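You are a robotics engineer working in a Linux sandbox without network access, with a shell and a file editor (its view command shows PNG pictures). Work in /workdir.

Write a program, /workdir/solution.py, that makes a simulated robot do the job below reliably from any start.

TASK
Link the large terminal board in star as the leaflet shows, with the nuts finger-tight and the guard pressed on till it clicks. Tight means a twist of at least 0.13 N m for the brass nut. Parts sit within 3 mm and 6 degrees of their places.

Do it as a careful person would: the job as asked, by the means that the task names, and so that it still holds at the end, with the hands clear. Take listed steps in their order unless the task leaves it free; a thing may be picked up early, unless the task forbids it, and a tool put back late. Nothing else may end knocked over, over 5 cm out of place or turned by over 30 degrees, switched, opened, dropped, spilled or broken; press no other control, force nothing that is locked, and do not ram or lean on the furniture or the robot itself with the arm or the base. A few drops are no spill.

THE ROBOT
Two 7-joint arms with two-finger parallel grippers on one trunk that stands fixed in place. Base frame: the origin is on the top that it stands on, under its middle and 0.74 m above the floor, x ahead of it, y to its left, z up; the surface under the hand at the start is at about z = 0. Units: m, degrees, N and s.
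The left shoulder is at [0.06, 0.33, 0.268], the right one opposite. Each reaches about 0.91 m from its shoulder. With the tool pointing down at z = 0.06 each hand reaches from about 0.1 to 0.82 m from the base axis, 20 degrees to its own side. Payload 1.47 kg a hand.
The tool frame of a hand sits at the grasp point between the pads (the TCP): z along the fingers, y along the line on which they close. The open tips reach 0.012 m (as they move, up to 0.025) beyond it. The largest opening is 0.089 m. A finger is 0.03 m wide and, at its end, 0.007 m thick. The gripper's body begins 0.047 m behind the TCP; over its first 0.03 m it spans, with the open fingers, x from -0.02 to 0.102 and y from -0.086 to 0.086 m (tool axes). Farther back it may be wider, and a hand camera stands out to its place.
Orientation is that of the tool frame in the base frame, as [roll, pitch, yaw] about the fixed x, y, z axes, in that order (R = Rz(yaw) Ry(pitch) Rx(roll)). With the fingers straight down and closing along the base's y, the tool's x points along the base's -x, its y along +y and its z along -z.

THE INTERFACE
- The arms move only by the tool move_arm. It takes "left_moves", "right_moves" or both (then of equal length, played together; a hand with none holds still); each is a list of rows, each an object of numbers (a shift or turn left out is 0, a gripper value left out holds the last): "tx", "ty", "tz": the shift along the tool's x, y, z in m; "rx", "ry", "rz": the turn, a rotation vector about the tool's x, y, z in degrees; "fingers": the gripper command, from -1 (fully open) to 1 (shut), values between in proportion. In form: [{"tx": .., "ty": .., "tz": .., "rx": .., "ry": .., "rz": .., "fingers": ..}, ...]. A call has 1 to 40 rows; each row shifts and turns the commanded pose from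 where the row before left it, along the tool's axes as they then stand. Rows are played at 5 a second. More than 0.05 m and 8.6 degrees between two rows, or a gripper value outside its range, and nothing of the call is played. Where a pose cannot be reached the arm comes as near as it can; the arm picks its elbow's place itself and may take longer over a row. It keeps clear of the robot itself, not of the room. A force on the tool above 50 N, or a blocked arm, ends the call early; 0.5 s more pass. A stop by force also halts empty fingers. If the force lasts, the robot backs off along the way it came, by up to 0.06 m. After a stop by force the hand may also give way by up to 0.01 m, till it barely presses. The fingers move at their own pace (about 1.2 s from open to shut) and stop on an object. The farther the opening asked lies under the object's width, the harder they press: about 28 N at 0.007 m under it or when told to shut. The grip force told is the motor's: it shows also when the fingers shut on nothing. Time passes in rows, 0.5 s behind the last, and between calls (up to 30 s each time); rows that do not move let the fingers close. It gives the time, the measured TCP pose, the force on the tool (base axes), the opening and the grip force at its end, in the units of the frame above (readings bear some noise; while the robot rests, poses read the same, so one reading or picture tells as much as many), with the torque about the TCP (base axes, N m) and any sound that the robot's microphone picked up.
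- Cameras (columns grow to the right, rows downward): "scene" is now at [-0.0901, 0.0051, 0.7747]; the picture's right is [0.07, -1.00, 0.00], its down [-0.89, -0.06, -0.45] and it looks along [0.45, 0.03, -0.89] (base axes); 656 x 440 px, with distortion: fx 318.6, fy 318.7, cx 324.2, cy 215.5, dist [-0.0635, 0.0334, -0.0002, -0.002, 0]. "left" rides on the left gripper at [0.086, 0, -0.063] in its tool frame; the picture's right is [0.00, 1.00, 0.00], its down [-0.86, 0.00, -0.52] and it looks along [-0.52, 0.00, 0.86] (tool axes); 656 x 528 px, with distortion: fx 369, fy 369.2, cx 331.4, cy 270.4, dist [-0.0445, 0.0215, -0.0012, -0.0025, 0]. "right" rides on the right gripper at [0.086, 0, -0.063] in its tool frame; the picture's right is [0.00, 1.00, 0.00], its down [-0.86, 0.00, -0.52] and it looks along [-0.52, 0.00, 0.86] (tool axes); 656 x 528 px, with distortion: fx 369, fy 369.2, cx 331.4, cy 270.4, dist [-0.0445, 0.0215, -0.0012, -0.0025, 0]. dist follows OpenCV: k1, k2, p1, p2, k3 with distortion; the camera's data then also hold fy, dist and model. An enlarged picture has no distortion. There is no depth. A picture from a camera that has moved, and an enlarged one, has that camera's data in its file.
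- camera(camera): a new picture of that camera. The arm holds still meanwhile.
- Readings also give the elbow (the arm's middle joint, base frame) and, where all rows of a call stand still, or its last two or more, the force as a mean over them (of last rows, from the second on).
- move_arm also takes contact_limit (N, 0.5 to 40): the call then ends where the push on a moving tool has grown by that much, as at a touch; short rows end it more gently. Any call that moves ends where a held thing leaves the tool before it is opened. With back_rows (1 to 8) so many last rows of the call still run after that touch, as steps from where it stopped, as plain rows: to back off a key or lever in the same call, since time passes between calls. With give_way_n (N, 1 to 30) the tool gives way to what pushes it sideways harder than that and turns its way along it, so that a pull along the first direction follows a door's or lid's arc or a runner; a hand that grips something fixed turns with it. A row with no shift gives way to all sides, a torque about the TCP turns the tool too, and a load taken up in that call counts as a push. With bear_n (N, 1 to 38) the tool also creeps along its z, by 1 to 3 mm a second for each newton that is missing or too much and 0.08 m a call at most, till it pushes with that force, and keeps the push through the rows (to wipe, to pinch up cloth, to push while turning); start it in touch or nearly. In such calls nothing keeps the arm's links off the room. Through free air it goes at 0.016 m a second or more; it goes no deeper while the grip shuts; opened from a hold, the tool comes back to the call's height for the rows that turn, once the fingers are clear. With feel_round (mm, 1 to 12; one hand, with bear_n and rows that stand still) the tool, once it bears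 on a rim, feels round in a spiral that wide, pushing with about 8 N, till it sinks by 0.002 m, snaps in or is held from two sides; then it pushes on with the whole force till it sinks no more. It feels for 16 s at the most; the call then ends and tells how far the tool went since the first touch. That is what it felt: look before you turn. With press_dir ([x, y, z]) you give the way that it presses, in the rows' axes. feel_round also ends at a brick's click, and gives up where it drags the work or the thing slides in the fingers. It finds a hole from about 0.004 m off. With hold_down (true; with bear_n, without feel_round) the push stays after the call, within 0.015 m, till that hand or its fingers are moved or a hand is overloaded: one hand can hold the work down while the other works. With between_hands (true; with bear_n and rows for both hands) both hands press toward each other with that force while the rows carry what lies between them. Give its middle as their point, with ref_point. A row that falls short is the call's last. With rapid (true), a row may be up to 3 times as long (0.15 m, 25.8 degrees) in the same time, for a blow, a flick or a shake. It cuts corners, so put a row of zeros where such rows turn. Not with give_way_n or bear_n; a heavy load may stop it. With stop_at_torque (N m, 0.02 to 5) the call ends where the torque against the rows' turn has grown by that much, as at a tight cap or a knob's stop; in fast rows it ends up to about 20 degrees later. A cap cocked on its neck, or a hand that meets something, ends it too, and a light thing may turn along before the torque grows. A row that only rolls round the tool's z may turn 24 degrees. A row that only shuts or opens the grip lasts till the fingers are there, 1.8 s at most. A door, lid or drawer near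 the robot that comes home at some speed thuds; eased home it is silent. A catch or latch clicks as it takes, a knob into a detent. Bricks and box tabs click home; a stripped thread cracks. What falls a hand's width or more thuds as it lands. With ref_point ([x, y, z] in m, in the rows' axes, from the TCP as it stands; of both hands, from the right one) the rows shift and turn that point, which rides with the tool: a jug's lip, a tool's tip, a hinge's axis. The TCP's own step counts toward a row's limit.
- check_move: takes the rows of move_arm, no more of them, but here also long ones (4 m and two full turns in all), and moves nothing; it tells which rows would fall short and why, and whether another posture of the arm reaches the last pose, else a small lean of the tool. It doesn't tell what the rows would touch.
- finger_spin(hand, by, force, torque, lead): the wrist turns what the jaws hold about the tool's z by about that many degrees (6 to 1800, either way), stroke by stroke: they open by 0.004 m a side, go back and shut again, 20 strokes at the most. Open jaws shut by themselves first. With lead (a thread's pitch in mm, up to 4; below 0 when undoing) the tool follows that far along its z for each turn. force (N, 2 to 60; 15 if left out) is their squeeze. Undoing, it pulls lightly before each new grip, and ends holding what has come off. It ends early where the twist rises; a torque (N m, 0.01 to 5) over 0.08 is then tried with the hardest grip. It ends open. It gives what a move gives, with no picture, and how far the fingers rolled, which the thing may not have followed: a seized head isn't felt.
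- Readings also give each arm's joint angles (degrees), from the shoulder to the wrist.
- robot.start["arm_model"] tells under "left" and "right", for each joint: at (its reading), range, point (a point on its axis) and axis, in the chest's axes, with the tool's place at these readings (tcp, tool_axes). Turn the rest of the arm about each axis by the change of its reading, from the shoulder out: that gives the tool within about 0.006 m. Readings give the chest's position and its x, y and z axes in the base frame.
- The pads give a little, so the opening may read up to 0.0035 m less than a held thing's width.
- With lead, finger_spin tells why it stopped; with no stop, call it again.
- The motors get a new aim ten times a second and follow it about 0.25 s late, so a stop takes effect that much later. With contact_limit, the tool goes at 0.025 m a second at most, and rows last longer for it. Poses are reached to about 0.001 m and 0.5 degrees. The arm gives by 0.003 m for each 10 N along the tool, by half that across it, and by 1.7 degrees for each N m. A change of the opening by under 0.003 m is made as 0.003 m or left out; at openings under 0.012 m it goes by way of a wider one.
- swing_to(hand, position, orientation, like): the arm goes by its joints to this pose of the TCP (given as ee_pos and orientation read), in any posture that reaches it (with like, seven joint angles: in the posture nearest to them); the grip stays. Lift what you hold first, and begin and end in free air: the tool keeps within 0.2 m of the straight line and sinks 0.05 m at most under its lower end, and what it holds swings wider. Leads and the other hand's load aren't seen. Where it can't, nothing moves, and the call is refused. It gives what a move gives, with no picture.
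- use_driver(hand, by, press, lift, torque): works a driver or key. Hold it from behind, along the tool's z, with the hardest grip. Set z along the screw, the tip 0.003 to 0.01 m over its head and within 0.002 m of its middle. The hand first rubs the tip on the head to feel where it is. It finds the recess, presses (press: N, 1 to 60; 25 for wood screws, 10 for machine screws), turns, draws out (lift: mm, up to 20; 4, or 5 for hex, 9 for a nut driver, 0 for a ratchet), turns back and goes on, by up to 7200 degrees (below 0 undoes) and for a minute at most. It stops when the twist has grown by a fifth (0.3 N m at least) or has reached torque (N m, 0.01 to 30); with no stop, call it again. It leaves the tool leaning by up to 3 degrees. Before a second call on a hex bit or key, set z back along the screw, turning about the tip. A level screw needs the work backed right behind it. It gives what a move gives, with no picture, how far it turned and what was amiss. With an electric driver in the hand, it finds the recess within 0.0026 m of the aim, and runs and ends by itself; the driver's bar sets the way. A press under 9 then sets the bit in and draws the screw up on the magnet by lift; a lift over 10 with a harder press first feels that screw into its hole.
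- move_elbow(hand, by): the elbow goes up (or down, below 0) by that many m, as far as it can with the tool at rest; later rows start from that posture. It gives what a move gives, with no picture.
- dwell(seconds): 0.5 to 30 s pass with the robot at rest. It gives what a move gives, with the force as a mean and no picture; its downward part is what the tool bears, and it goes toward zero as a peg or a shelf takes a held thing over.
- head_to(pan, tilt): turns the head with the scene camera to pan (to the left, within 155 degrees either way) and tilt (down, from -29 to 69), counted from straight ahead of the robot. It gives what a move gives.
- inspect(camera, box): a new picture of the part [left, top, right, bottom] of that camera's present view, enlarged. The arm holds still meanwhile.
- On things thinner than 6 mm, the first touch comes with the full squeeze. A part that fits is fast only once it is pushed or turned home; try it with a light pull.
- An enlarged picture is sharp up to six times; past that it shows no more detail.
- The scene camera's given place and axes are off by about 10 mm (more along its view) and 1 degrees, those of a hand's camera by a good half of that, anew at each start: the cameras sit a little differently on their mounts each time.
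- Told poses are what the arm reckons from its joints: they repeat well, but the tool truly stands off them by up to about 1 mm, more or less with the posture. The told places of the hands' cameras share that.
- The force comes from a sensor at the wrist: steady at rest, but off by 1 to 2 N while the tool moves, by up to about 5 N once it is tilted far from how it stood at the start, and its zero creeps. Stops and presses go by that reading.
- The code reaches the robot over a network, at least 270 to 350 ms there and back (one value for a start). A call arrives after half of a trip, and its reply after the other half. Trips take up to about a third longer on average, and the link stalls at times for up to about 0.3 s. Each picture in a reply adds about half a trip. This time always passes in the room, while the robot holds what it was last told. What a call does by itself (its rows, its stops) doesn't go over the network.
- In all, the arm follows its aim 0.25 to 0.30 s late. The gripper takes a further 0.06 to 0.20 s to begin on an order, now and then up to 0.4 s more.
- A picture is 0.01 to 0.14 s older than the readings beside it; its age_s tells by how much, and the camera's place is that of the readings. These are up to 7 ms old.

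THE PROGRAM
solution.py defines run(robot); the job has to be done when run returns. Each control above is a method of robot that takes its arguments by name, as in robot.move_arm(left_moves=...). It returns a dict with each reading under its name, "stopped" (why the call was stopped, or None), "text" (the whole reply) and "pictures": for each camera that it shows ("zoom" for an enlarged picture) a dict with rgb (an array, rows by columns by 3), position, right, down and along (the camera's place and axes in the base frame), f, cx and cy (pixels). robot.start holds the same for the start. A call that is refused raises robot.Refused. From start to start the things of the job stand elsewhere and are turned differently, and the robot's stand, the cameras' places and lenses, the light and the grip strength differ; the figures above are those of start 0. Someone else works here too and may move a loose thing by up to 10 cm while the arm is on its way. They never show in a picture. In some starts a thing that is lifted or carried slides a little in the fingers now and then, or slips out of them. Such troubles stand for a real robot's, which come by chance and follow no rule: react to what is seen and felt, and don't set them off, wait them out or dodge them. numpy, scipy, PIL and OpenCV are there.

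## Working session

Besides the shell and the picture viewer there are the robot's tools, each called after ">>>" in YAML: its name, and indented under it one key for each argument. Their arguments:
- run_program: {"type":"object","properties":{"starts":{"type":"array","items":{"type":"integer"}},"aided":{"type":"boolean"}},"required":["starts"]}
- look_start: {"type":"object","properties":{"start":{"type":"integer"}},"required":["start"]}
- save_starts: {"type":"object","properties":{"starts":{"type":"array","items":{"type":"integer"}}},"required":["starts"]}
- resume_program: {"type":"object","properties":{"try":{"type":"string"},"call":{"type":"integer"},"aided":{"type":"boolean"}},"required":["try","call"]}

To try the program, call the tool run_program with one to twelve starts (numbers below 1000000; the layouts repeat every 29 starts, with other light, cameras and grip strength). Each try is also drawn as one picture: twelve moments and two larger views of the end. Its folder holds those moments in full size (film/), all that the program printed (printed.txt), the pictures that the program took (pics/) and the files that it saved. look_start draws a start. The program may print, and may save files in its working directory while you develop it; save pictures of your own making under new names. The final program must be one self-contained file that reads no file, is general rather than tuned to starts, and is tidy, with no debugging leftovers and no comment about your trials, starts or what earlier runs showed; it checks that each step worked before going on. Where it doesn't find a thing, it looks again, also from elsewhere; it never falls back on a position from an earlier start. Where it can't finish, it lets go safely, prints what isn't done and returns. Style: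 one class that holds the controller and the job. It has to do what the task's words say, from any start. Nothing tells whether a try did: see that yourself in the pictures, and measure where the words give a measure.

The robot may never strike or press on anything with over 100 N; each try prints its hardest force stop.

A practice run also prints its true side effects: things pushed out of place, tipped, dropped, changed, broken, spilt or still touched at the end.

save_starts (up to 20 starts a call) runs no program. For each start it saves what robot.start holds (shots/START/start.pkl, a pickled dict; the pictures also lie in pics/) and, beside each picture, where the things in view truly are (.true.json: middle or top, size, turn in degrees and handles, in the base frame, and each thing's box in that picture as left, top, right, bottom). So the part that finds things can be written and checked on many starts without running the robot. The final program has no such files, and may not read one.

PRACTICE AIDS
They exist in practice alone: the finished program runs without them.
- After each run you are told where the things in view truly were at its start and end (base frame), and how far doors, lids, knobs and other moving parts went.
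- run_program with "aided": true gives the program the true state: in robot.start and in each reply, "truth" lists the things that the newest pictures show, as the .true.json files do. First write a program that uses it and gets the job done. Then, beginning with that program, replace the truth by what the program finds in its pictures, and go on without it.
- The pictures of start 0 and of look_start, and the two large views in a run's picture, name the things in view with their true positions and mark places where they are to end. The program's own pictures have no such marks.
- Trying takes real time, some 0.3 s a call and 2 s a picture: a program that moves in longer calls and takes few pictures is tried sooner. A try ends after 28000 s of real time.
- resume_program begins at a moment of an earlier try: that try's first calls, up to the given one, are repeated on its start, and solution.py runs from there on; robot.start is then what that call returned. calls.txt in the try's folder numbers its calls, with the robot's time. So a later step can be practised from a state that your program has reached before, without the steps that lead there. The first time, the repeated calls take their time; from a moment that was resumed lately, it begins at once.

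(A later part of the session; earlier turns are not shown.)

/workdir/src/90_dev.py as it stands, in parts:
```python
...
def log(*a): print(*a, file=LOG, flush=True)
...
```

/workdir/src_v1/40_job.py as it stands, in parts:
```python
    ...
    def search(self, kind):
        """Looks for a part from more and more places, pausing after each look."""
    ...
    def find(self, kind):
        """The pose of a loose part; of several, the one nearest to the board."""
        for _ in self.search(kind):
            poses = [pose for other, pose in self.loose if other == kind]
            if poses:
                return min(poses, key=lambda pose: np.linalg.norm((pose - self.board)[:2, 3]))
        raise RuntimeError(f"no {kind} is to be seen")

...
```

View /workdir/tmp/o.png

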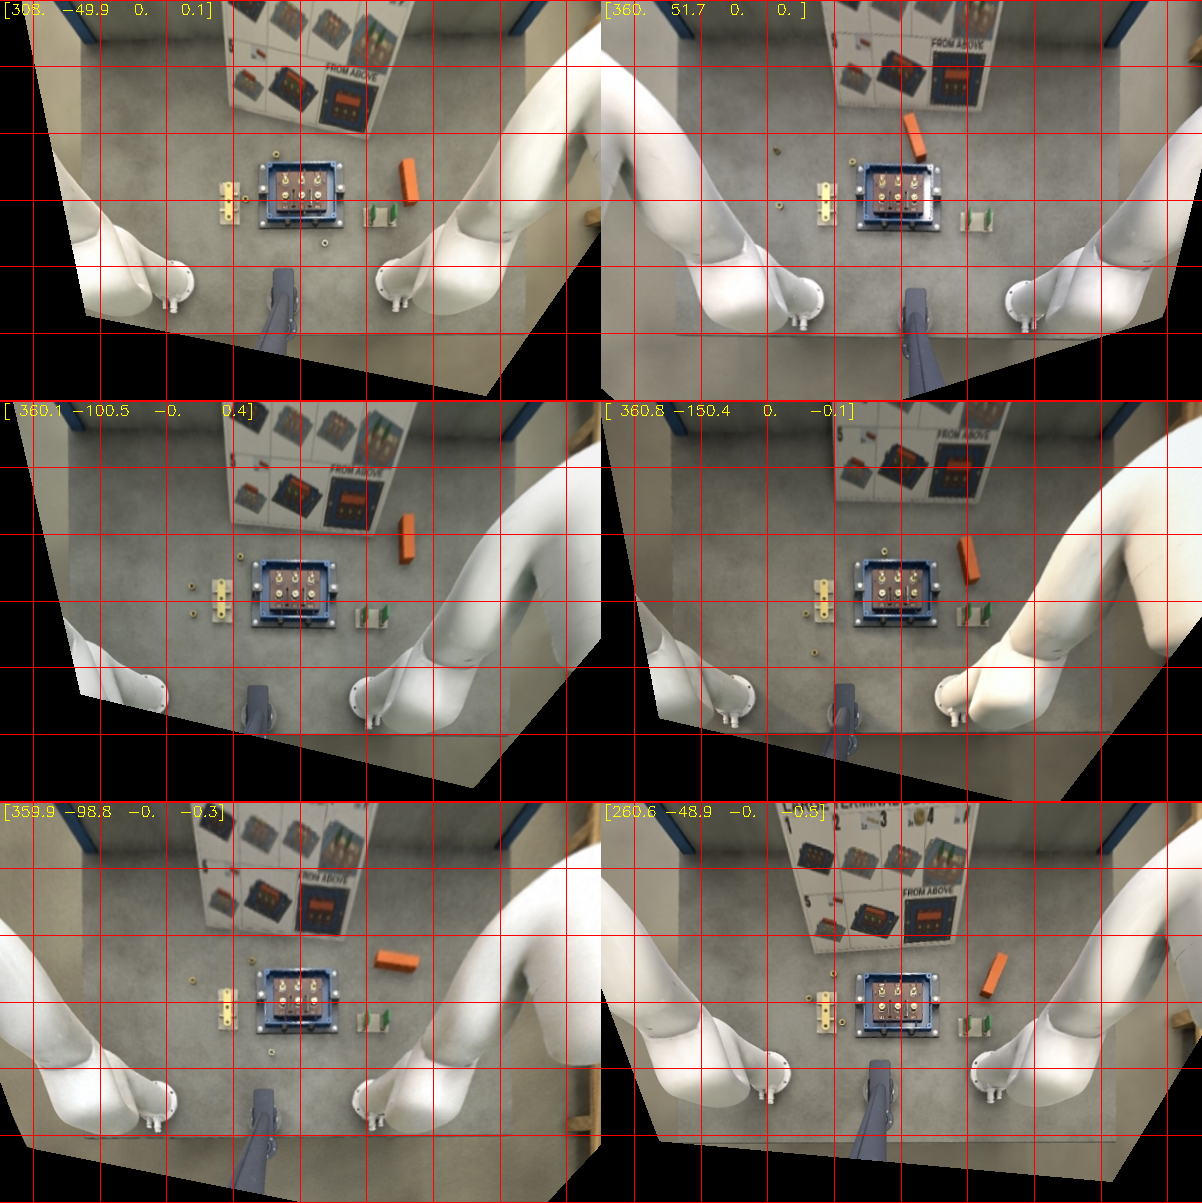

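```bash
cd /workdir; cat > tmp/tilted.py <<'E'
import glob,re,numpy as np
for f in sorted(glob.glob('/workdir/runs/0[123]*/log.txt')):
    L=open(f).read().split('\n'); kind=None; last=None
    for i,l in enumerate(L):
        if l.startswith('> fit'): kind=l.split()[2]
        m=re.search(r'move_arm \w .*?\[\s*([-\d. ]+)\] F',l)
        if m:
            try: last=[float(x) for x in re.findall(r'\[\s*([-\d. ]+)\] F',l)[0].split()]
            except: pass
        if l.startswith('> insert') and last and len(last)==6:
            t=np.degrees(np.arccos(np.cos(np.radians(last[4]))*np.cos(np.radians(last[5]))))
            if t>8:
                ev=[]
                for k in L[i+1:]:
                    if k.startswith(('< insert','< seen_at','< press_home','< screw_home')): ev.append(re.sub(r'\s+',' ',k)[2:62])
                    if k.startswith('< check_hold'): ev.append(re.sub(r'\s+',' ',k[k.find('err'):])[:22])
                    if k.startswith(('< fit','> pick')): ev.append(k[:6]); break
                print(f.split('/')[3],i,kind,'%.0f'%t,ev)
E
python3 tmp/tilted.py | cut -c1-260; python3 tmp/plan.py
```

```text
013_start2 294 barrier 15 ['insert = True (0.6s)', 'press_home = 0.67 (0.0s)', '< fit ']
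013_start25 186 nut 15 ['insert = True (0.9s)', '< fit ']
013_start8 339 guard 16 ['insert = False (3.5s)']
013_start9 193 nut 15 ['insert = True (1.0s)', '< fit ']
014_start10 163 nut 15 ['insert = True (1.1s)', '< fit ']
014_start13 80 link 15 ['insert = True (1.2s)', '< fit ']
014_start31 248 barrier 15 ['insert = True (0.5s)', '< fit ']
014_start31 278 barrier 15 ['insert = True (0.5s)', '< fit ']
014_start37 279 guard 15 ['insert = True (0.9s)', '< fit ']
014_start38 73 link 15 ['insert = True (1.2s)', '< fit ']
014_start38 159 nut 15 ['insert = True (0.7s)', '< fit ']
014_start38 192 barrier 15 ['insert = True (0.6s)', '< fit ']
014_start38 230 barrier 28 ['insert = True (0.6s)', '< fit ']
014_start56 140 nut 15 ['insert = True (0.9s)', '< fit ']
014_start56 708 nut 15 ['insert = True (1.0s)', '< fit ']
014_start57 228 barrier 15 ['insert = True (0.4s)', '< fit ']
014_start57 266 barrier 28 ['insert = True (0.5s)', '< fit ']
014_start6 214 barrier 15 ['insert = True (0.5s)', '< fit ']
014_start6 244 barrier 15 ['insert = True (0.5s)', '< fit ']
016_start13 77 link 15 ['err [-0.2 0.4 -0. ] ya', 'insert = True (1.4s)', 'seen_at link = [-0.5 -0.1 1.6 0.2 0.4 0.2] q 0.61 (0.1s)', '< fit ']
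016_start13 382 nut 32 ['err [ 0.4 -0.6 0.6] ya', 'insert = True (1.2s)', '< fit ']
016_start13 458 barrier 15 ['err [ 0.3 0.4 -0.8] ya', 'insert = True (0.7s)', 'press_home = True (0.0s)', 'seen_at barrier = [ 1. -0.2 1.2 -0.4 -0.5 0.5] q 0.75 (0.1s)', '< fit ']
016_start27 140 nut 15 ['err [-0.4 0.8 -0.4] ya', 'insert = True (1.1s)', '< fit ']
016_start27 194 nut 15 ['err [-0.7 0.1 -0.2] ya', 'insert = True (1.1s)', '< fit ']
016_start28 70 link 15 ['err [ 0.3 -0.3 0.6] ya', 'insert = True (1.3s)', 'seen_at link = [-0.2 -0.5 1.1 0.2 0.3 -0.5] q 0.55 (0.2s)', '< fit ']
016_start28 252 barrier 27 ['err [-1.9 0.4 0.9] yaw', 'insert = True (0.6s)', 'press_home = True (0.0s)', 'seen_at barrier = [ 1. -0.5 1.5 -0.1 -0.6 0.1] q 0.81 (0.1s)', '< fit ']
016_start28 313 barrier 15 ['err [-0.2 0.6 0.5] yaw', 'insert = True (0.7s)', 'press_home = True (0.0s)', 'seen_at barrier = [ 0.8 -0.3 0.8 -0. -0.2 0.4] q 0.88 (0.1s)', '< fit ']
017_start30 107 link 15 ['err [ 0.1 -0.3 -0. ] y', 'insert = True (1.6s)', 'seen_at link = [ 0.3 0. 0.1 -0.6 -0.5 0.3] q 0.58 (0.1s)', '< fit ']
017_start34 563 barrier 46 ['err [0. 0.3 0.3] yaw -', 'insert = True (0.5s)', 'press_home = True (0.0s)', 'seen_at barrier = [ 0.5 -0.3 0.8 0.8 -0.2 -0.5] q 0.94 (0.1s', '< fit ']
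017_start34 905 guard 44 ['err [-0.6 -2.1 6.1] ya', 'err [-0.6 0.5 0.3] yaw', 'err [ 0. -0.3 -0.5] ya', 'insert = False (1.7s)']
017_start39 181 link 8 ['err [-0.3 0.4 -0.5] ya', 'insert = True (1.4s)', 'seen_at link = [-0.9 0.1 2.7 0.2 1.9 -0.5] q 0.64 (0.1s)', '< fit ']
019_start117 107 link 15 ['err [-0.4 1.5 -1.1] ya', 'insert = True (1.4s)', 'seen_at link = [-0.9 0. 1.6 0. 0.6 0.1] q 0.68 (0.2s)', '< fit ']
019_start118 228 nut 15 ['err [0.2 0.5 1.5] yaw ', 'insert = True (1.1s)', 'seen_at nut = [-0.6 -0.1 -0.9 1.8 -0.2 0.4] q 0.79 (0.2s)', 'screw_home = True (0.3s)', '< fit ']
019_start118 278 barrier 15 ['err [-0.1 -0.1 -0.8] y', 'insert = True (0.7s)', 'press_home = True (0.0s)', 'seen_at barrier = [ 0.1 -0.3 0.4 -0.7 -0.1 0.3] q 0.91 (0.1s', '< fit ']
019_start118 320 barrier 15 ['err [-0.3 0.8 2. ] yaw', 'insert = True (0.6s)', 'press_home = True (0.0s)', 'seen_at barrier = [ 0.2 -0.3 0.6 -0.3 -0.2 0.3] q 0.89 (0.1s', '< fit ']
019_start122 201 nut 15 ['err [ 0. -0.5 -0.5] ya', 'insert = True (1.2s)', 'seen_at nut = [-0. 0.5 -0.7 16.8 0.1 -0.2] q 0.86 (0.2s)', 'screw_home = True (0.3s)', '< fit ']
019_start122 251 barrier 15 ['err [-2.4 -0.4 1.8] ya', 'insert = True (0.6s)', 'press_home = True (0.0s)', 'seen_at barrier = [ 0.2 -0.3 0.2 0.6 -0.1 -0.1] q 0.88 (0.1s', '< fit ']
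019_start122 293 barrier 15 ['err [-0.9 -0.3 2.4] ya', 'insert = True (0.6s)', 'press_home = True (0.0s)', 'seen_at barrier = [ 0.2 -0.1 0.7 0.9 -0.3 -0. ] q 0.89 (0.1s', '< fit ']
019_start123 368 guard 15 ['err [-0.3 -0.8 -0.1] y', 'insert = True (1.0s)', 'press_home = False (0.1s)', '> pick']
019_start124 108 link 11 ['err [-0.7 -0.8 -0.5] y', 'insert = True (1.5s)', 'seen_at link = [0.2 0.1 0.5 0.1 0.3 0.3] q 0.51 (0.2s)', '< fit ']
019_start124 416 guard 14 ['err [-0.1 1.3 0.2] yaw', 'insert = True (0.9s)', 'press_home = True (0.0s)', 'seen_at guard = [ 0.1 -0.1 1.6 -0. -0.5 -0. ] q 0.74 (0.2s)', '< fit ']
019_start125 71 link 15 ['err [-0.2 -1.2 0.2] ya', 'insert = True (1.6s)', 'seen_at link = [-0.5 -0.6 1.2 -0.1 1.1 0. ] q 0.66 (0.2s)', '< fit ']
019_start125 181 nut 15 ['err [-0.2 0.5 0.7] yaw', 'insert = True (1.1s)', 'seen_at nut = [-0.5 -0. -0.6 46.9 -0.1 -0.4] q 0.97 (0.1s)', 'screw_home = True (0.3s)', '< fit ']
019_start125 228 nut 15 ['err [-0.3 -0.5 -0.6] y', 'insert = True (1.0s)', 'seen_at nut = [ 0.5 0. -0.4 43.4 0.3 0.2] q 0.97 (0.2s)', 'screw_home = True (0.3s)', '< fit ']
019_start125 279 barrier 15 ['err [-0.3 -0.5 -0.6] y', 'insert = True (0.7s)', 'press_home = True (0.0s)', 'seen_at barrier = [ 1. -0.2 1.3 -0. -0.7 0. ] q 0.86 (0.1s)', '< fit ']
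019_start125 337 barrier 28 ['err [-1.2 0.2 -0.1] ya', 'insert = True (0.7s)', 'press_home = True (0.0s)', 'seen_at barrier = [ 0.9 -0.1 1.2 0.3 -0.6 0.1] q 0.87 (0.2s)', '< fit ']
019_start125 379 guard 15 ['err [-0.4 -0.4 0.4] ya', 'insert = True (1.0s)', 'press_home = True (0.0s)', 'seen_at guard = [-0.1 -0.1 3.2 0.1 0.2 0.2] q 0.81 (0.1s)', '< fit ']
019_start129 81 link 15 ['err [-0.8 0.8 -0.1] ya', 'insert = True (1.4s)', 'seen_at link = [-0.5 0.2 0.1 -0. -0.3 -0.3] q 0.63 (0.2s)', '< fit ']
019_start129 314 nut 28 ['err [-1. 1.4 0. ] yaw ', 'insert = True (1.2s)', 'seen_at nut = [-0.9 -0. -1.3 -3.2 -0.1 -0.1] q 0.75 (0.2s)', 'screw_home = True (0.4s)', '< fit ']
019_start129 364 barrier 15 ['err [-0. 0.1 -0.4] yaw', 'insert = True (0.7s)', 'press_home = True (0.0s)', 'seen_at barrier = [ 0.3 -0.2 0.8 -0.2 -0.5 0.2] q 0.89 (0.1s', '< fit ']
019_start129 406 barrier 28 ['err [-0.3 0. -0.3] yaw', 'insert = True (0.6s)', 'press_home = True (0.0s)', 'seen_at barrier = [ 0.4 -0.3 0.6 -0.2 -0.1 0.1] q 0.92 (0.1s', '< fit ']
019_start143 155 nut 15 ['err [ 0.9 -0. -0.4] ya', 'insert = True (1.2s)', 'seen_at nut = [ 0.5 0.1 -0.7 46.9 0.2 -0.1] q 0.95 (0.1s)', 'screw_home = True (0.3s)', '< fit ']
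019_start143 226 nut 15 ['err [ 0.8 -0.6 0.7] ya', 'insert = True (1.0s)', 'seen_at nut = [-0.3 0.4 -0.5 25.4 -0. -0.5] q 0.91 (0.2s)', 'screw_home = True (0.3s)', '< fit ']
019_start143 351 barrier 16 ['err [0.1 0.1 2. ] yaw ', 'insert = True (0.7s)', 'press_home = True (0.0s)', 'seen_at barrier = [ 0.8 0.1 1.2 -0.2 -0.5 0.3] q 0.62 (0.2s)', '< fit ']
019_start144 71 link 15 ['err [ 0.2 -0.2 -0.1] y', 'insert = True (1.6s)', 'seen_at link = [-0.8 -0.5 1.7 -0.2 0.8 1.3] q 0.61 (0.2s)', '< fit ']
019_start144 194 nut 15 ['err [ 0.5 0.4 -0.3] ya', 'insert = True (1.1s)', 'seen_at nut = [ 0.6 -0. -0.7 43. 0.5 -0.2] q 0.93 (0.1s)', 'screw_home = True (0.3s)', '< fit ']
019_start144 245 barrier 15 ['err [-2.7 0.3 2.4] yaw', 'insert = True (0.7s)', 'press_home = True (0.0s)', 'seen_at barrier = [ 1. -0.3 1.7 0. -0.8 0.1] q 0.81 (0.1s)', '< fit ']
019_start144 303 barrier 28 ['err [-2.3 -0.4 -0.9] y', 'insert = True (0.6s)', 'press_home = True (0.0s)', 'seen_at barrier = [ 0.9 -0.2 1.3 -0.3 -0.7 0.3] q 0.80 (0.1s', '< fit ']
020_start155 654 nut 15 ['err [-0.3 1.6 -0.1] ya', 'insert = True (1.3s)', '< fit ']
020_start155 727 barrier 46 ['err [ 0.2 -0.4 -0. ] y', 'insert = True (0.5s)', 'press_home = True (0.0s)', 'seen_at barrier = [ 0.8 -0.1 1.3 -0.1 -0.8 0.2] q 0.79 (0.2s', '< fit ']
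020_start156 1436 barrier 15 ['err [-0.8 -0. -0.1] ya', 'insert = True (0.8s)', 'press_home = True (0.0s)', 'seen_at barrier = [ 0.5 -0.2 0.8 0. -0.3 0.7] q 0.79 (0.2s)', '< fit ']
020_start157 643 barrier 46 ['err [-0.1 0.8 -0.4] ya', 'insert = True (0.5s)', 'press_home = True (0.0s)', 'seen_at barrier = [ 0.3 -0.1 0.2 0. -0.1 0.1] q 0.92 (0.1s)', '< fit ']
020_start157 689 barrier 15 ['err [-1.9 -0.2 -0. ] y', 'insert = True (0.7s)', 'press_home = True (0.0s)', 'seen_at barrier = [ 0.2 -0.4 0.1 0.2 -0. 0.2] q 0.68 (0.2s)', '< fit ']
020_start159 108 link 15 ['err [ 0.4 -0.1 -0.3] y', 'insert = True (1.4s)', 'seen_at link = [ 0.2 0.1 2.7 -0.4 1.7 -0.2] q 0.73 (0.1s)', '< fit ']
020_start159 407 barrier 46 ['err [ 1.2 -0. 1.3] yaw', 'insert = True (0.5s)', 'press_home = True (0.0s)', 'seen_at barrier = None q 0.26 (0.5s)', '> pick']
020_start160 313 nut 15 ['err [0.7 0.9 0.9] yaw ', 'insert = True (1.3s)', '< fit ']
020_start160 416 barrier 46 ['err [ 0.9 -0.5 -0.2] y', 'insert = True (0.5s)', 'press_home = True (0.0s)', 'seen_at barrier = [ 0.9 -0.2 1.3 -0.1 -0.6 0.3] q 0.81 (0.1s', '< fit ']
020_start161 660 barrier 46 ['err [-0.2 -0.3 -0. ] y', 'insert = True (0.6s)', 'press_home = True (0.0s)', 'seen_at barrier = [ 0.3 -0.4 0.2 1.2 -0.1 -0.6] q 0.88 (0.1s', '< fit ']
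020_start162 463 barrier 45 ['err [ 40.9 224.4 60.6]', 'insert = True (0.5s)', 'press_home = True (0.0s)', 'seen_at barrier = [ 0.5 -0.2 0.8 0.3 -0.3 -0.1] q 0.61 (0.2s', '< fit ']
020_start164 730 barrier 46 ['err [-0.2 0.4 1. ] yaw', 'err [ 0.6 -0. -0.3] ya', 'insert = True (1.1s)', 'press_home = True (0.0s)', 'seen_at barrier = None q 0.17 (0.5s)', '> pick']
020_start164 804 barrier 16 ['err [-0.4 0.2 0.2] yaw', 'insert = True (0.9s)', 'press_home = True (0.0s)', 'seen_at barrier = [ 0.4 -0.4 0.4 -0.1 -0.1 0.1] q 0.72 (0.2s', '< fit ']
020_start165 600 barrier 46 ['err [ 0. 2.3 -1.6] yaw', 'insert = True (0.7s)', 'press_home = True (0.0s)', 'seen_at barrier = [ 0.6 -0.2 0.6 -0. -0.1 0.3] q 0.67 (0.2s)', '< fit ']
020_start165 646 barrier 15 ['err [-0.1 0.2 -0.1] ya', 'insert = True (0.7s)', 'press_home = True (0.0s)', 'seen_at barrier = [ 1. -0.3 1.1 0.6 -0.6 -0.3] q 0.70 (0.2s)', '< fit ']
021_start167 298 barrier 46 ['err [-0.7 0.3 0.6] yaw', 'insert = True (0.6s)', 'press_home = True (0.0s)', 'seen_at barrier = [ 0.7 -0.2 1.2 0.3 -0.8 -0.3] q 0.56 (0.2s', '< fit ']
021_start167 417 barrier 46 ['err [-0.6 -1.1 0.8] ya', 'insert = True (0.5s)', 'press_home = True (0.0s)', 'seen_at barrier = [ 0.3 0.1 0.1 -0.2 -0. 0.7] q 0.58 (0.2s)', '< fit ']
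021_start168 464 barrier 47 ['err [0.3 2. 0.8] yaw 0', 'insert = True (0.5s)', 'press_home = True (0.0s)', 'seen_at barrier = [ 0.9 -0.2 1.1 -0.2 -0.5 0.2] q 0.72 (0.1s', '< fit ']
021_start168 602 barrier 46 ['err [ 0.3 -3. 1.5] yaw', 'insert = True (0.6s)', 'press_home = True (0.0s)', 'seen_at barrier = [ 1. -0.1 1.3 0.2 -0.5 0.2] q 0.67 (0.1s)', '< fit ']
021_start169 512 barrier 46 ['err [-0.5 -2.4 1.6] ya', 'insert = True (0.5s)', 'press_home = True (0.0s)', 'seen_at barrier = [ 0.2 -0.2 0.6 0.2 -0.4 0.2] q 0.86 (0.1s)', '< fit ']
021_start170 431 barrier 46 ['err [0.4 2.2 1.1] yaw ', 'err [0.3 1.5 1.5] yaw ', 'err [-0.3 1.9 1.1] yaw', 'insert = False (1.3s)', '> pick']
021_start170 501 barrier 46 ['err [-0.2 1.3 0.2] yaw', 'insert = True (0.5s)', 'press_home = True (0.0s)', 'seen_at barrier = [ 0.4 -0.3 0.6 0.5 0.1 0.1] q 0.90 (0.1s)', '< fit ']
021_start170 621 barrier 46 ['err [ 0.5 -1.2 0.7] ya', 'insert = True (0.5s)', 'press_home = True (0.0s)', 'seen_at barrier = [ 0.4 -0.3 0.6 0.3 -0.3 0.1] q 0.81 (0.2s)', '< fit ']
021_start171 611 barrier 46 ['err [ 0.7 -0.5 0.3] ya', 'insert = True (0.5s)', 'press_home = True (0.0s)', 'seen_at barrier = [ 0.4 -0.4 0.4 -0. -0.2 0.3] q 0.84 (0.1s)', '< fit ']
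021_start172 184 link 21 ['err [ 0.1 -0. 0.3] yaw', 'insert = True (1.5s)', 'seen_at link = [-0.8 -0.5 1.4 -0. 0.6 -0. ] q 0.61 (0.1s)', '< fit ']
021_start172 643 barrier 46 ['err [-0.8 -2.2 1.6] ya', 'insert = True (0.5s)', 'press_home = True (0.0s)', 'seen_at barrier = [ 0.1 -0.2 -0.1 0.4 -0.2 0.1] q 0.89 (0.1s', '< fit ']
021_start173 261 barrier 15 ['err [-0.3 1.4 -0. ] ya', 'insert = True (0.7s)', 'press_home = True (0.0s)', 'seen_at barrier = [ 0.3 -0.4 0.7 -0.1 -0.1 0.2] q 0.90 (0.1s', '< fit ']
025_start172 189 guard 12 ['err [-0.2 0.3 -0.2] ya', 'err [ 0.3 -0.4 -1.1] y', 'err [ 0.3 0.1 -1.3] ya', 'insert = False (3.2s)', '> pick']
026_start206 244 barrier 15 ['err [-1.3 -0.4 -0.2] y', 'insert = True (0.8s)', 'press_home = True (0.0s)', 'seen_at barrier = [ 0.4 -0.3 -1.2 0.4 -1.7 -1.1] q 0.80 (0.2', '< fit ']
026_start206 286 barrier 15 ['err [-0.5 -0.1 0.1] ya', 'insert = True (0.7s)', 'press_home = True (0.0s)', 'seen_at barrier = [ 0.4 -0.1 -1.2 0.4 -1.9 -0.7] q 0.70 (0.2', '< fit ']
026_start213 204 nut 15 ['err [-0.2 0.7 -0.6] ya', 'insert = True (1.2s)', 'seen_at nut = [-0.3 0.4 -0.8 41.6 0.3 -0.4] q 0.68 (0.2s)', 'screw_home = True (0.3s)', '< fit ']
026_start213 338 guard 15 ['err [ 0.1 -0.3 0.2] ya', 'insert = True (1.1s)', 'press_home = True (0.0s)', 'seen_at guard = [ 0.4 0.2 1.1 -0.4 -0.4 1.4] q 0.78 (0.2s)', '< fit ']
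026_start214 285 barrier 15 ['err [-0.1 0.1 -0.2] ya', 'insert = True (0.7s)', 'press_home = True (0.0s)', 'seen_at barrier = [ 0.1 -0.1 0.1 0.6 0.3 -0.2] q 0.85 (0.2s)', '< fit ']
026_start215 293 barrier 15 ['err [-0.3 -0.5 0. ] ya', 'insert = True (0.7s)', 'press_home = True (0.0s)', 'seen_at barrier = [ 0.2 -0.2 0.2 -0.4 -0.1 0.7] q 0.88 (0.2s', '< fit ']
026_start217 357 barrier 46 ['err [ 0.6 -1.4 1.3] ya', 'insert = True (0.6s)', 'press_home = False (0.1s)', '> pick']
026_start222 328 guard 28 ['err [ 0.1 -1.3 0.7] ya', 'insert = True (1.1s)', 'press_home = True (0.0s)', 'seen_at guard = [ 0.4 0.2 1.6 0.4 -0.5 1. ] q 0.70 (0.2s)', '< fit ']
026_start223 246 barrier 15 ['err [-1.5 0. -0.8] yaw', 'insert = True (0.6s)', 'press_home = True (0.0s)', 'seen_at barrier = [ 0.8 -0.2 1.6 -0.1 -0.8 0.6] q 0.72 (0.2s', '< fit ']
026_start223 288 barrier 15 ['err [-0.6 -0.6 -0.5] y', 'insert = True (0.7s)', 'press_home = True (0.0s)', 'seen_at barrier = [ 1.1 -0.1 3.3 -0.2 0.7 0.3] q 0.74 (0.2s)', '< fit ']
026_start224 241 barrier 15 ['err [0.1 0.1 0.6] yaw ', 'insert = True (0.7s)', 'press_home = True (0.0s)', 'seen_at barrier = [ 1.2 -0.2 1.5 0.1 -0.7 0.3] q 0.75 (0.2s)', '< fit ']
026_start224 284 barrier 15 ['err [ 0.7 -0.1 -0.7] y', 'insert = True (0.7s)', 'press_home = True (0.0s)', 'seen_at barrier = [ 1.3 -0. 1.7 -0.4 -0.6 0.3] q 0.74 (0.2s)', '< fit ']
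027_start214 295 barrier 15 ['err [ 0.6 -0. -0.8] ya', 'insert = True (0.6s)', 'press_home = True (0.0s)', 'seen_at barrier = [ 0.4 0. 0.9 0.4 -0.3 -0.1] q 0.84 (0.1s)', '< fit ']
027_start226 295 barrier 15 ['err [-0.6 -0.9 -0.5] y', 'insert = True (0.6s)', 'press_home = True (0.0s)', 'seen_at barrier = [ 0.2 -0.1 0.4 -0.8 -0.2 0.6] q 0.88 (0.1s', '< fit ']
027_start226 337 guard 15 ['err [ 0.2 -1.7 -0. ] y', 'insert = True (1.0s)', 'press_home = True (0.0s)', 'seen_at guard = [ 0.2 0.3 1.3 -0.7 -0.7 1.2] q 0.71 (0.1s)', '< fit ']
027_start227 245 barrier 15 ['err [-1.6 -0.4 0.1] ya', 'insert = True (0.6s)', 'press_home = True (0.0s)', 'seen_at barrier = [ 1. -0.3 1.2 -0.1 -0.5 0.4] q 0.70 (0.1s)', '< fit ']
027_start227 287 barrier 15 ['err [-1.7 -0. -0.5] ya', 'insert = True (0.6s)', 'press_home = True (0.0s)', 'seen_at barrier = [ 0.6 -0.1 0.6 -0.8 0. 0.7] q 0.88 (0.1s)', '< fit ']
027_start228 108 nut 15 ['err [ 0.9 0.2 -0.1] ya', 'insert = True (1.2s)', 'seen_at nut = [ 0.5 -0.1 -0.8 31.5 0.2 -0.1] q 0.89 (0.2s)', 'screw_home = True (0.4s)', '< fit ']
027_start228 204 nut 28 ['err [ 0.4 0.9 -0.6] ya', 'insert = True (1.3s)', 'seen_at nut = [ 0.5 0. -0.5 49.8 0.1 -0.1] q 0.95 (0.2s)', 'screw_home = True (0.4s)', '< fit ']
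027_start229 194 nut 16 ['err [0.7 0.2 1.1] yaw ', 'insert = True (1.2s)', 'seen_at nut = [-0.3 0.4 -0.6 42.3 0.1 -0.3] q 0.84 (0.2s)', 'screw_home = True (0.4s)', '< fit ']
027_start230 188 nut 15 ['err [-1.2 1.4 -0.3] ya', 'insert = True (1.2s)', 'seen_at nut = [-0. 0.4 -0.7 24.1 0.2 -0.2] q 0.85 (0.2s)', 'screw_home = True (0.4s)', '< fit ']
027_start230 259 nut 15 ['err [-0. 0. -0.5] yaw ', 'insert = True (1.3s)', 'seen_at nut = [-0.2 0.4 -0.9 41.6 0.2 -0.2] q 0.71 (0.2s)', 'screw_home = True (0.4s)', '< fit ']
027_start230 352 barrier 15 ['err [-0.7 -0.1 -0.1] y', 'insert = True (0.7s)', 'press_home = True (0.0s)', 'seen_at barrier = [ 0.6 -0. 1.3 0. -0.6 0.2] q 0.67 (0.1s)', '< fit ']
028_start228 99 nut 15 ['err [ 0.7 0.8 -0.4] ya', 'insert = True (1.2s)', 'seen_at nut = [-0.2 0.4 7.1 19.7 -0. -0.2] q 0.96 (0.2s)', 'screw_home = False (0.3s)', '> pick']
028_start228 221 nut 28 ['err [ 0.9 0.3 -0.3] ya', 'insert = True (1.3s)', 'seen_at nut = [-0.3 0.3 -0.5 42.5 -0. -0.3] q 0.69 (0.1s)', 'screw_home = True (0.4s)', '< fit ']
029_start234 222 nut 15 ['err [-0.1 -0.1 0.1] ya', 'insert = True (1.2s)', 'seen_at nut = [-0.2 0.7 -1.1 22.8 -0.2 -0.4] q 0.83 (0.2s)', 'screw_home = True (0.4s)', '< fit ']
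029_start234 274 barrier 15 ['err [-0.3 -0.2 -0.3] y', 'insert = True (0.6s)', 'press_home = True (0.0s)', 'seen_at barrier = [ 0.4 -0.2 0.8 0.6 -0.1 -0.1] q 0.78 (0.1s', '< fit ']
029_start234 316 barrier 15 ['err [-0.7 0.6 -0.6] ya', 'insert = True (0.7s)', 'press_home = True (0.0s)', 'seen_at barrier = [ 0.4 -0.3 0.8 0.4 -0.3 -0.1] q 0.88 (0.1s', '< fit ']
029_start235 466 barrier 46 ['err [-0.2 1.8 2.8] yaw', 'insert = True (0.6s)', 'press_home = True (0.0s)', 'seen_at barrier = None q 0.34 (0.7s)', '> pick']
029_start235 606 barrier 16 ['err [-0.7 -2. -0.4] ya', 'insert = True (0.7s)', 'press_home = True (0.0s)', 'seen_at barrier = [ 1.2 -0.3 1.5 -0.1 -0.7 0.2] q 0.79 (0.1s', '< fit ']
029_start238 222 nut 15 ['err [ 0. 0.8 -0.4] yaw', 'insert = True (1.2s)', 'seen_at nut = [ 0.7 -0.2 -1.1 42. 0.1 0.2] q 0.96 (0.2s)', 'screw_home = True (0.4s)', '< fit ']
029_start238 279 barrier 15 ['err [-1.1 1. -0. ] yaw', 'insert = True (0.6s)', 'press_home = True (0.0s)', 'seen_at barrier = [ 1.2 -0.1 1.7 -0.3 -0.9 0.4] q 0.67 (0.2s', '< fit ']
029_start238 322 barrier 15 ['err [-0.6 -0.3 -0.7] y', 'insert = True (0.7s)', 'press_home = True (0.0s)', 'seen_at barrier = [ 0.4 -0.3 0.7 -0.5 -0.2 0.6] q 0.75 (0.1s', '< fit ']
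029_start240 346 guard 15 ['err [ 0.1 0.5 -0.1] ya', 'insert = True (1.1s)', 'press_home = True (0.0s)', 'seen_at guard = [-0.1 0. 1.5 0.3 -0.5 0.5] q 0.83 (0.1s)', '< fit ']
029_start241 73 link 15 ['err [-0.4 0.1 0.5] yaw', 'insert = True (1.4s)', 'seen_at link = [-0.1 -0.3 1.2 0.1 0.2 -0.4] q 0.67 (0.2s)', '< fit ']
029_start241 207 nut 15 ['err [-0.4 0.6 0.1] yaw', 'insert = True (1.2s)', 'seen_at nut = [-0.6 -0. -0.8 41.3 -0.3 -0.2] q 0.75 (0.2s)', 'screw_home = True (0.4s)', '< fit ']
029_start241 263 barrier 15 ['err [-0.5 -0.3 -0.8] y', 'insert = True (0.6s)', 'press_home = True (0.0s)', 'seen_at barrier = [ 0.3 -0.1 0.5 0.3 -0. -0. ] q 0.89 (0.1s)', '< fit ']
029_start241 321 barrier 28 ['err [-0.6 -0.5 -0.5] y', 'insert = True (0.6s)', 'press_home = True (0.0s)', 'seen_at barrier = [ 0.3 -0.2 0.3 0.4 -0.1 -0. ] q 0.98 (0.1s', '< fit ']
029_start241 362 guard 15 ['err [-0.4 1.8 0.1] yaw', 'insert = True (1.0s)', 'press_home = True (0.0s)', 'seen_at guard = [ 0.3 0.1 1.7 0.2 -0.5 0.9] q 0.73 (0.1s)', '< fit ']
029_start242 215 nut 15 ['err [-0. 0.9 -1. ] yaw', 'insert = True (1.1s)', 'seen_at nut = [ 0.7 -0.1 -0.9 41.6 0.3 -0. ] q 0.75 (0.2s)', 'screw_home = True (0.4s)', '< fit ']
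029_start242 355 guard 15 ['err [-0.7 -0.3 -0.1] y', 'insert = True (1.1s)', 'press_home = True (0.0s)', 'seen_at guard = [-0.4 0.1 3.8 0.1 1.5 0.2] q 0.74 (0.2s)', '< fit ']
029_start243 327 barrier 16 ['err [-1.2 0.8 0. ] yaw', 'insert = True (0.7s)', 'press_home = True (0.0s)', 'seen_at barrier = [ 0. -0.3 0.4 -0.3 -0.2 0.2] q 0.87 (0.1s)', '< fit ']
030_start244 116 link 15 ['err [ 0.5 -0.8 0.4] ya', 'insert = True (1.8s)', 'seen_at link = [-0.3 0.5 1. 0.2 0.3 0.3] q 0.56 (0.2s)', '< fit ']
030_start244 222 barrier 46 ['err [-0.4 -0.5 -2.1] y', 'insert = True (0.6s)', 'press_home = True (0.0s)', 'seen_at barrier = [ 0.6 0.2 0.9 -0.4 -0.5 0.7] q 0.85 (0.2s)', '< fit ']
030_start245 281 barrier 46 ['err [ 1. 0.9 -0.5] yaw', 'insert = True (0.7s)', 'press_home = True (0.0s)', 'seen_at barrier = None q 0.33 (0.7s)', '> pick']
030_start245 466 barrier 46 ['err [-0.1 -1.6 1. ] ya', 'insert = True (0.7s)', 'press_home = True (0.0s)', 'seen_at barrier = [ 0.8 -0.4 1.9 -0.2 0.7 0.4] q 0.85 (0.2s)', '< fit ']
030_start246 597 barrier 46 ['err [0. 0.8 0.6] yaw 3', 'insert = True (0.7s)', 'press_home = False (0.0s)', '> pick']
030_start248 490 barrier 46 ['err [ 0.4 -0.8 1.4] ya', 'insert = True (0.7s)', 'press_home = True (0.0s)', 'seen_at barrier = [-0.1 -0.3 -3.3 0.5 0.9 -1. ] q 0.58 (0.2s', '< fit ']
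030_start249 109 link 26 ['err [-0.2 -0.1 -0.2] y', 'insert = True (1.4s)', 'seen_at link = [-0. -0.5 1.6 -0.2 1. -0.4] q 0.72 (0.1s)', '< fit ']
030_start249 301 barrier 46 ['err [ 0.5 -2.5 0.2] ya', 'insert = True (0.7s)', 'press_home = True (0.0s)', 'seen_at barrier = [ 1. -0.2 1.5 0.3 -0.6 -0.5] q 0.71 (0.2s)', '< fit ']
030_start249 419 barrier 46 ['err [-0.1 -1.9 1.9] ya', 'insert = True (0.7s)', 'press_home = True (0.0s)', 'seen_at barrier = [ 0.9 -0.2 1.1 0.4 -0.6 -0. ] q 0.63 (0.2s', '< fit ']
030_start250 512 barrier 46 ['err [ 0. -2.2 -0.7] ya', 'insert = True (0.7s)', 'press_home = False (0.0s)', '> pick']
030_start250 647 barrier 11 ['err [ 0.7 -0.3 -0.1] y', 'insert = True (0.9s)', 'press_home = True (0.0s)', 'seen_at barrier = [ 0.6 -0. 1.2 -0.2 -0.4 0.5] q 0.65 (0.2s)', '< fit ']
030_start251 261 barrier 46 ['err [0.5 2.6 1.8] yaw ', 'insert = True (0.8s)', 'press_home = True (0.0s)', 'seen_at barrier = None q 0.37 (0.7s)', '> pick']
030_start251 446 barrier 45 ['err [ 0.7 -1.7 1.2] ya', 'insert = True (0.7s)', 'press_home = True (0.0s)', 'seen_at barrier = [ 0.2 -0.3 0.2 0.1 -0.1 0.1] q 0.89 (0.2s)', '< fit ']
030_start253 278 barrier 46 ['err [ 0.6 -0.5 0.9] ya', 'insert = True (0.7s)', 'press_home = True (0.0s)', 'seen_at barrier = [ 0.6 -0.1 1. 0.1 -0.7 -0.1] q 0.57 (0.2s)', '< fit ']
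030_start253 400 barrier 46 ['err [ 0.1 -1.8 0.8] ya', 'insert = True (0.8s)', 'press_home = True (0.0s)', 'seen_at barrier = [ 0. -0.1 0. -0.9 0. 0.2] q 0.95 (0.2s)', '< fit ']
   link 20 grip 0 34 False [290. 210.  34.   0.   0.   0.]
   link 21 grip 0 34 False [290. 210.  34. 180.   0.   0.]
   link 37 grip 0 34 True [290.  210.   41.8   0.    0.    0. ]
  (0.8s)
   link 108 grip 1 34 False [285.2 265.5  29.8  88.7   0.    0. ]
   link 116 grip 1 34 True [285.2 265.5  32.   88.7   0.    0. ]
   link 117 grip 1 34 False [285.2 265.5  29.8 -91.3   0.    0. ]
  (1.3s)
   link 108 grip 1 34 False [326.5 119.8  29.6  99.2   0.    0. ]
   link 115 grip 1 34 False [327.9 110.9  29.6  99.2   0.    0. ]
   link 116 grip 1 34 True [326.5 119.8  31.8  99.2   0.    0. ]
  (1.4s)
   link 199 grip 4 10 False [309.4 -80.7  75.   90.1 -15.    0. ]
   link 200 grip 4 10 False [309.4 -36.7  75.   90.1 -15.    0. ]
   link 211 grip 4 10 False [309.4 -80.7  75.  -89.9  15.    0. ]
  (2.9s)
   link 20 grip 0 34 True [462.8 182.3  25.8 159.9   0.    0. ]
   link 82 grip 1 34 True [462.8 182.3  25.8 159.9   0.    0. ]
   link 87 grip 1 34 True [483.5 174.7  25.8 159.9   0.    0. ]
  (0.1s)
   link 115 grip 1 34 False [ 277.6  107.3   27.8 -105.9    0.     0. ]
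   link 123 grip 1 34 False [277.6 107.3  27.8  74.1   0.    0. ]
   link 124 grip 1 27 False [ 277.6  107.3   27.8 -105.9    0.     0. ]
  (0.8s)
   barrier 100 grip 1 52 True [ 243.3 -219.1   28.5  -88.    44.     0. ]
   barrier 108 grip 1 52 True [ 243.1 -213.1   28.5  -88.    44.     0. ]
   barrier 119 grip 1 52 True [ 243.5 -225.1   28.5  -88.    44.     0. ]
  (0.4s)
   barrier 81 grip 1 52 True [ 400.6 -319.1   28.5  -88.    44.     0. ]
   barrier 84 grip 1 52 True [ 400.8 -325.1   28.5  -88.    44.     0. ]
   barrier 86 grip 1 52 True [ 400.4 -313.1   28.5  -88.    44.     0. ]
  (0.1s)
```

```bash
cd /workdir; sed -i 's/\[:22\])/[:48])/; s/if t>8:/if t>40 and kind=="barrier":/; s/\[2:62\]/[2:22]/' tmp/tilted.py; python3 tmp/tilted.py | cut -c1-220; sed -n 495,512p runs/030_start250/log.txt | cut -c1-200;  sed -n 513,528p runs/030_start250/log.txt | cut -c1-220
```

```text
017_start34 563 barrier 46 ['err [0. 0.3 0.3] yaw -0.2 tilt 1 (0.4s)', 'insert = True (0.5s)', 'press_home = True (0', 'seen_at barrier = [ ', '< fit ']
020_start155 727 barrier 46 ['err [ 0.2 -0.4 -0. ] yaw 0.2 tilt 0 (0.5s)', 'insert = True (0.5s)', 'press_home = True (0', 'seen_at barrier = [ ', '< fit ']
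020_start157 643 barrier 46 ['err [-0.1 0.8 -0.4] yaw 0.2 tilt 1 (0.5s)', 'insert = True (0.5s)', 'press_home = True (0', 'seen_at barrier = [ ', '< fit ']
020_start159 407 barrier 46 ['err [ 1.2 -0. 1.3] yaw -0.2 tilt 0 (0.5s)', 'insert = True (0.5s)', 'press_home = True (0', 'seen_at barrier = No', '> pick']
020_start160 416 barrier 46 ['err [ 0.9 -0.5 -0.2] yaw -0.2 tilt 0 (0.5s)', 'insert = True (0.5s)', 'press_home = True (0', 'seen_at barrier = [ ', '< fit ']
020_start161 660 barrier 46 ['err [-0.2 -0.3 -0. ] yaw -0.0 tilt 0 (0.5s)', 'insert = True (0.6s)', 'press_home = True (0', 'seen_at barrier = [ ', '< fit ']
020_start162 463 barrier 45 ['err [ 40.9 224.4 60.6] yaw -0.0 tilt 0 (0.5s)', 'insert = True (0.5s)', 'press_home = True (0', 'seen_at barrier = [ ', '< fit ']
020_start164 730 barrier 46 ['err [-0.2 0.4 1. ] yaw -0.7 tilt 0 (0.4s)', 'err [ 0.6 -0. -0.3] yaw -1.1 tilt 4 (0.5s)', 'insert = True (1.1s)', 'press_home = True (0', 'seen_at barrier = No', '> pick']
020_start165 600 barrier 46 ['err [ 0. 2.3 -1.6] yaw 0.1 tilt 1 (0.6s)', 'insert = True (0.7s)', 'press_home = True (0', 'seen_at barrier = [ ', '< fit ']
021_start167 298 barrier 46 ['err [-0.7 0.3 0.6] yaw 0.7 tilt 1 (0.5s)', 'insert = True (0.6s)', 'press_home = True (0', 'seen_at barrier = [ ', '< fit ']
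021_start167 417 barrier 46 ['err [-0.6 -1.1 0.8] yaw -0.0 tilt 0 (0.5s)', 'insert = True (0.5s)', 'press_home = True (0', 'seen_at barrier = [ ', '< fit ']
021_start168 464 barrier 47 ['err [0.3 2. 0.8] yaw 0.5 tilt 1 (0.4s)', 'insert = True (0.5s)', 'press_home = True (0', 'seen_at barrier = [ ', '< fit ']
021_start168 602 barrier 46 ['err [ 0.3 -3. 1.5] yaw 0.1 tilt 0 (0.5s)', 'insert = True (0.6s)', 'press_home = True (0', 'seen_at barrier = [ ', '< fit ']
021_start169 512 barrier 46 ['err [-0.5 -2.4 1.6] yaw -0.6 tilt 1 (0.5s)', 'insert = True (0.5s)', 'press_home = True (0', 'seen_at barrier = [ ', '< fit ']
021_start170 431 barrier 46 ['err [0.4 2.2 1.1] yaw 0.2 tilt 1 (0.4s)', 'err [0.3 1.5 1.5] yaw 0.2 tilt 1 (0.4s)', 'err [-0.3 1.9 1.1] yaw -0.1 tilt 2 (0.4s)', 'insert = False (1.3s', '> pick']
021_start170 501 barrier 46 ['err [-0.2 1.3 0.2] yaw 0.6 tilt 0 (0.5s)', 'insert = True (0.5s)', 'press_home = True (0', 'seen_at barrier = [ ', '< fit ']
021_start170 621 barrier 46 ['err [ 0.5 -1.2 0.7] yaw 0.3 tilt 1 (0.5s)', 'insert = True (0.5s)', 'press_home = True (0', 'seen_at barrier = [ ', '< fit ']
021_start171 611 barrier 46 ['err [ 0.7 -0.5 0.3] yaw 0.0 tilt 0 (0.5s)', 'insert = True (0.5s)', 'press_home = True (0', 'seen_at barrier = [ ', '< fit ']
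021_start172 643 barrier 46 ['err [-0.8 -2.2 1.6] yaw 0.7 tilt 1 (0.5s)', 'insert = True (0.5s)', 'press_home = True (0', 'seen_at barrier = [ ', '< fit ']
026_start217 357 barrier 46 ['err [ 0.6 -1.4 1.3] yaw 0.1 tilt 2 (0.5s)', 'insert = True (0.6s)', 'press_home = False (', '> pick']
029_start235 466 barrier 46 ['err [-0.2 1.8 2.8] yaw -0.0 tilt 1 (0.5s)', 'insert = True (0.6s)', 'press_home = True (0', 'seen_at barrier = No', '> pick']
030_start244 222 barrier 46 ['err [-0.4 -0.5 -2.1] yaw -0.4 tilt 0 (0.5s)', 'insert = True (0.6s)', 'press_home = True (0', 'seen_at barrier = [ ', '< fit ']
030_start245 281 barrier 46 ['err [ 1. 0.9 -0.5] yaw 0.3 tilt 1 (0.6s)', 'insert = True (0.7s)', 'press_home = True (0', 'seen_at barrier = No', '> pick']
030_start245 466 barrier 46 ['err [-0.1 -1.6 1. ] yaw 0.3 tilt 1 (0.6s)', 'insert = True (0.7s)', 'press_home = True (0', 'seen_at barrier = [ ', '< fit ']
030_start246 597 barrier 46 ['err [0. 0.8 0.6] yaw 3.4 tilt 0 (0.6s)', 'insert = True (0.7s)', 'press_home = False (', '> pick']
030_start248 490 barrier 46 ['err [ 0.4 -0.8 1.4] yaw -0.1 tilt 0 (0.7s)', 'insert = True (0.7s)', 'press_home = True (0', 'seen_at barrier = [-', '< fit ']
030_start249 301 barrier 46 ['err [ 0.5 -2.5 0.2] yaw 0.2 tilt 1 (0.6s)', 'insert = True (0.7s)', 'press_home = True (0', 'seen_at barrier = [ ', '< fit ']
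030_start249 419 barrier 46 ['err [-0.1 -1.9 1.9] yaw -0.2 tilt 1 (0.6s)', 'insert = True (0.7s)', 'press_home = True (0', 'seen_at barrier = [ ', '< fit ']
030_start250 512 barrier 46 ['err [ 0. -2.2 -0.7] yaw 0.6 tilt 0 (0.6s)', 'insert = True (0.7s)', 'press_home = False (', '> pick']
030_start251 261 barrier 46 ['err [0.5 2.6 1.8] yaw -0.3 tilt 4 (0.7s)', 'insert = True (0.8s)', 'press_home = True (0', 'seen_at barrier = No', '> pick']
030_start251 446 barrier 45 ['err [ 0.7 -1.7 1.2] yaw 0.0 tilt 1 (0.7s)', 'insert = True (0.7s)', 'press_home = True (0', 'seen_at barrier = [ ', '< fit ']
030_start253 278 barrier 46 ['err [ 0.6 -0.5 0.9] yaw 0.1 tilt 0 (0.6s)', 'insert = True (0.7s)', 'press_home = True (0', 'seen_at barrier = [ ', '< fit ']
030_start253 400 barrier 46 ['err [ 0.1 -1.8 0.8] yaw -0.4 tilt 1 (0.7s)', 'insert = True (0.8s)', 'press_home = True (0', 'seen_at barrier = [ ', '< fit ']
  #496 inspect {'camera': 'right', 'box': [261, 189, 410, 309]}
  #498 t979 move_arm r [14]  [ 377.9 -346.2  150.4   45.4    0.3   -0.2] F [-0.3 -0.4 -0.3] g88.4 ['stops so far: 1, the hardest at 50 N']
  #499 camera {'camera': 'right'}
  #500 inspect {'camera': 'right', 'box': [258, 189, 407, 309]}
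< study = [ 398.2 -325.1    2.7  156.8   -0.1  -90. ] err [0.2 0.9 0.7] yaw 71.8 tilt 90 q [0.92, 0.92] (9.7s)
< plan_grasp barrier =  right cost 85 gap 52 grip 1 [ 391.4 -341.    28.5 -113.2   44.     0. ] (0.3s)
  #502 t988 move_arm r [29]  [ 409.1 -348.   102.5 -113.2   44.2   -0.4] F [-0.3 -0.2 -0.6] g88.4 ['stops so far: 1, the hardest at 50 N']
  #503 t989 move_arm r [1]  [ 391.8 -342.1  103.9 -113.2   43.9    0.1] F [-0.3 -0.4  0. ] g52.4 ['stops so far: 1, the hardest at 50 N']
  #504 t993 move_arm r [3] {'contact_limit': 8} [ 391.1 -340.5   46.  -113.2   43.9    0.1] F [-0.4 -0.3 -0.2] g52.4 ['stops so far: 1, the hardest at 50 N']
  #505 t995 move_arm r [4] {'contact_limit': 4} [ 391.8 -340.9   26.6 -113.2   43.9    0.1] F [-0.4 -0.4  0.6] g52.4 ['stops so far: 1, the hardest at 50 N', "stopped in row 4 (right hand): the force 
  #506 t996 move_arm r [1]  [ 391.7 -341.1   28.1 -113.2   43.9    0.1] F [-1.7 -0.7  4.3] g40.0 ['stops so far: 1, the hardest at 50 N']
  #507 t998 move_arm r [3] {'contact_limit': 20} [ 391.1 -341.    48.2 -113.2   43.9    0.1] F [-0.5 -0.3 -0.4] g40.0 ['stops so far: 1, the hardest at 50 N']
< take barrier = True  (0.0s)
< pick = None  (10.0s)
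> carry [-25.  -22.5  60.    0.    0.    0. ]
  #509 t1005 move_arm r [28]  [ 334.7 -146.3  156.5   90.1  -46.5   -0.1] F [-0.2 -0.4 -0.1] g40.0 ['stops so far: 1, the hardest at 50 N']
  #510 t1008 move_arm r [2] {'contact_limit': 5} [ 334.9 -145.   105.5   89.7  -45.9    0. ] F [-0.3 -0.4  0.1] g40.0 ['stops so far: 1, the hardest at 50 N']
< carry = [-25.  -22.5  60.  180.    0.    0. ]  (0.1s)
> insert [-25.  -22.5  60.  180.    0.    0. ]
  #511 camera {'camera': 'right'}
< fix_board = None board [359.7 -97.8   0.3  -0.5   0.    0. ] mount [ 1.7  0.7  2.1  0.3 -0.6 -0.4] (0.0s)
  #512 inspect {'camera': 'right', 'box': [203, 249, 457, 453]}
< check_hold = None moved [ 0. -0.  0.  0.  0. -0.] err [ 0.  -2.2 -0.7] yaw 0.6 tilt 0 (0.6s)
  #513 t1011 move_arm r [2] {'contact_limit': 8} [ 334.2 -144.1   96.3   89.2  -45.9   -0. ] F [-0.1 -0.5 -0.1] g40.0 ['stops so far: 1, the hardest at 50 N']
  #514 t1013 move_arm r [4] {'contact_limit': 11} [ 335.  -143.4   88.9   89.6  -46.6    0.3] F [-0.4 -0.2  0.6] g40.0 ['stops so far: 1, the hardest at 50 N', "stopped in row 4 (right hand): the force on the tool change
  #515 t1020 move_arm r [10] {'bear_n': 14, 'feel_round': 3} [ 329.2 -141.3   74.7   90.2  -49.1   -0. ] F [-0.8 -0.9  1.5] g40.0 ['the right tool went since the first touch: [-0.006, 0.0021, -0.014]', 'stops so far: 1, 
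< insert = True  (0.7s)
  #516 t1022 move_arm r [1]  [ 329.5 -141.3   74.8   90.1  -48.9    0.1] F [-0.3 -0.1  0.1] g48.8 ['stops so far: 1, the hardest at 50 N']
> press_home barrier [-25.  -22.5  60.    0.    0.    0. ] [14, 22]
  #517 t1023 move_arm r [2]  [ 330.  -140.8  143.6   90.1  -48.7    0. ] F [-0.1 -0.4  0. ] g48.8 ['stops so far: 1, the hardest at 50 N']
  #518 t1026 move_arm r [13]  [ 333.8 -120.2  143.2  179.7   -0.1   -0.3] F [-0.5 -0.3 -0.1] g0.0 ['stops so far: 1, the hardest at 50 N']
  #519 t1028 move_arm r [2] {'contact_limit': 8} [ 334.6 -120.7  123.7  179.5    0.2    0.3] F [-0.5 -0.2 -0.2] g0.0 ['stops so far: 1, the hardest at 50 N']
  #520 t1030 move_arm r [4] {'contact_limit': 3} [ 334.5 -119.9  105.5  179.5   -0.2    0.2] F [-0.2 -0.4  0. ] g0.0 ['stops so far: 1, the hardest at 50 N']
< press_home = False  (0.0s)
```

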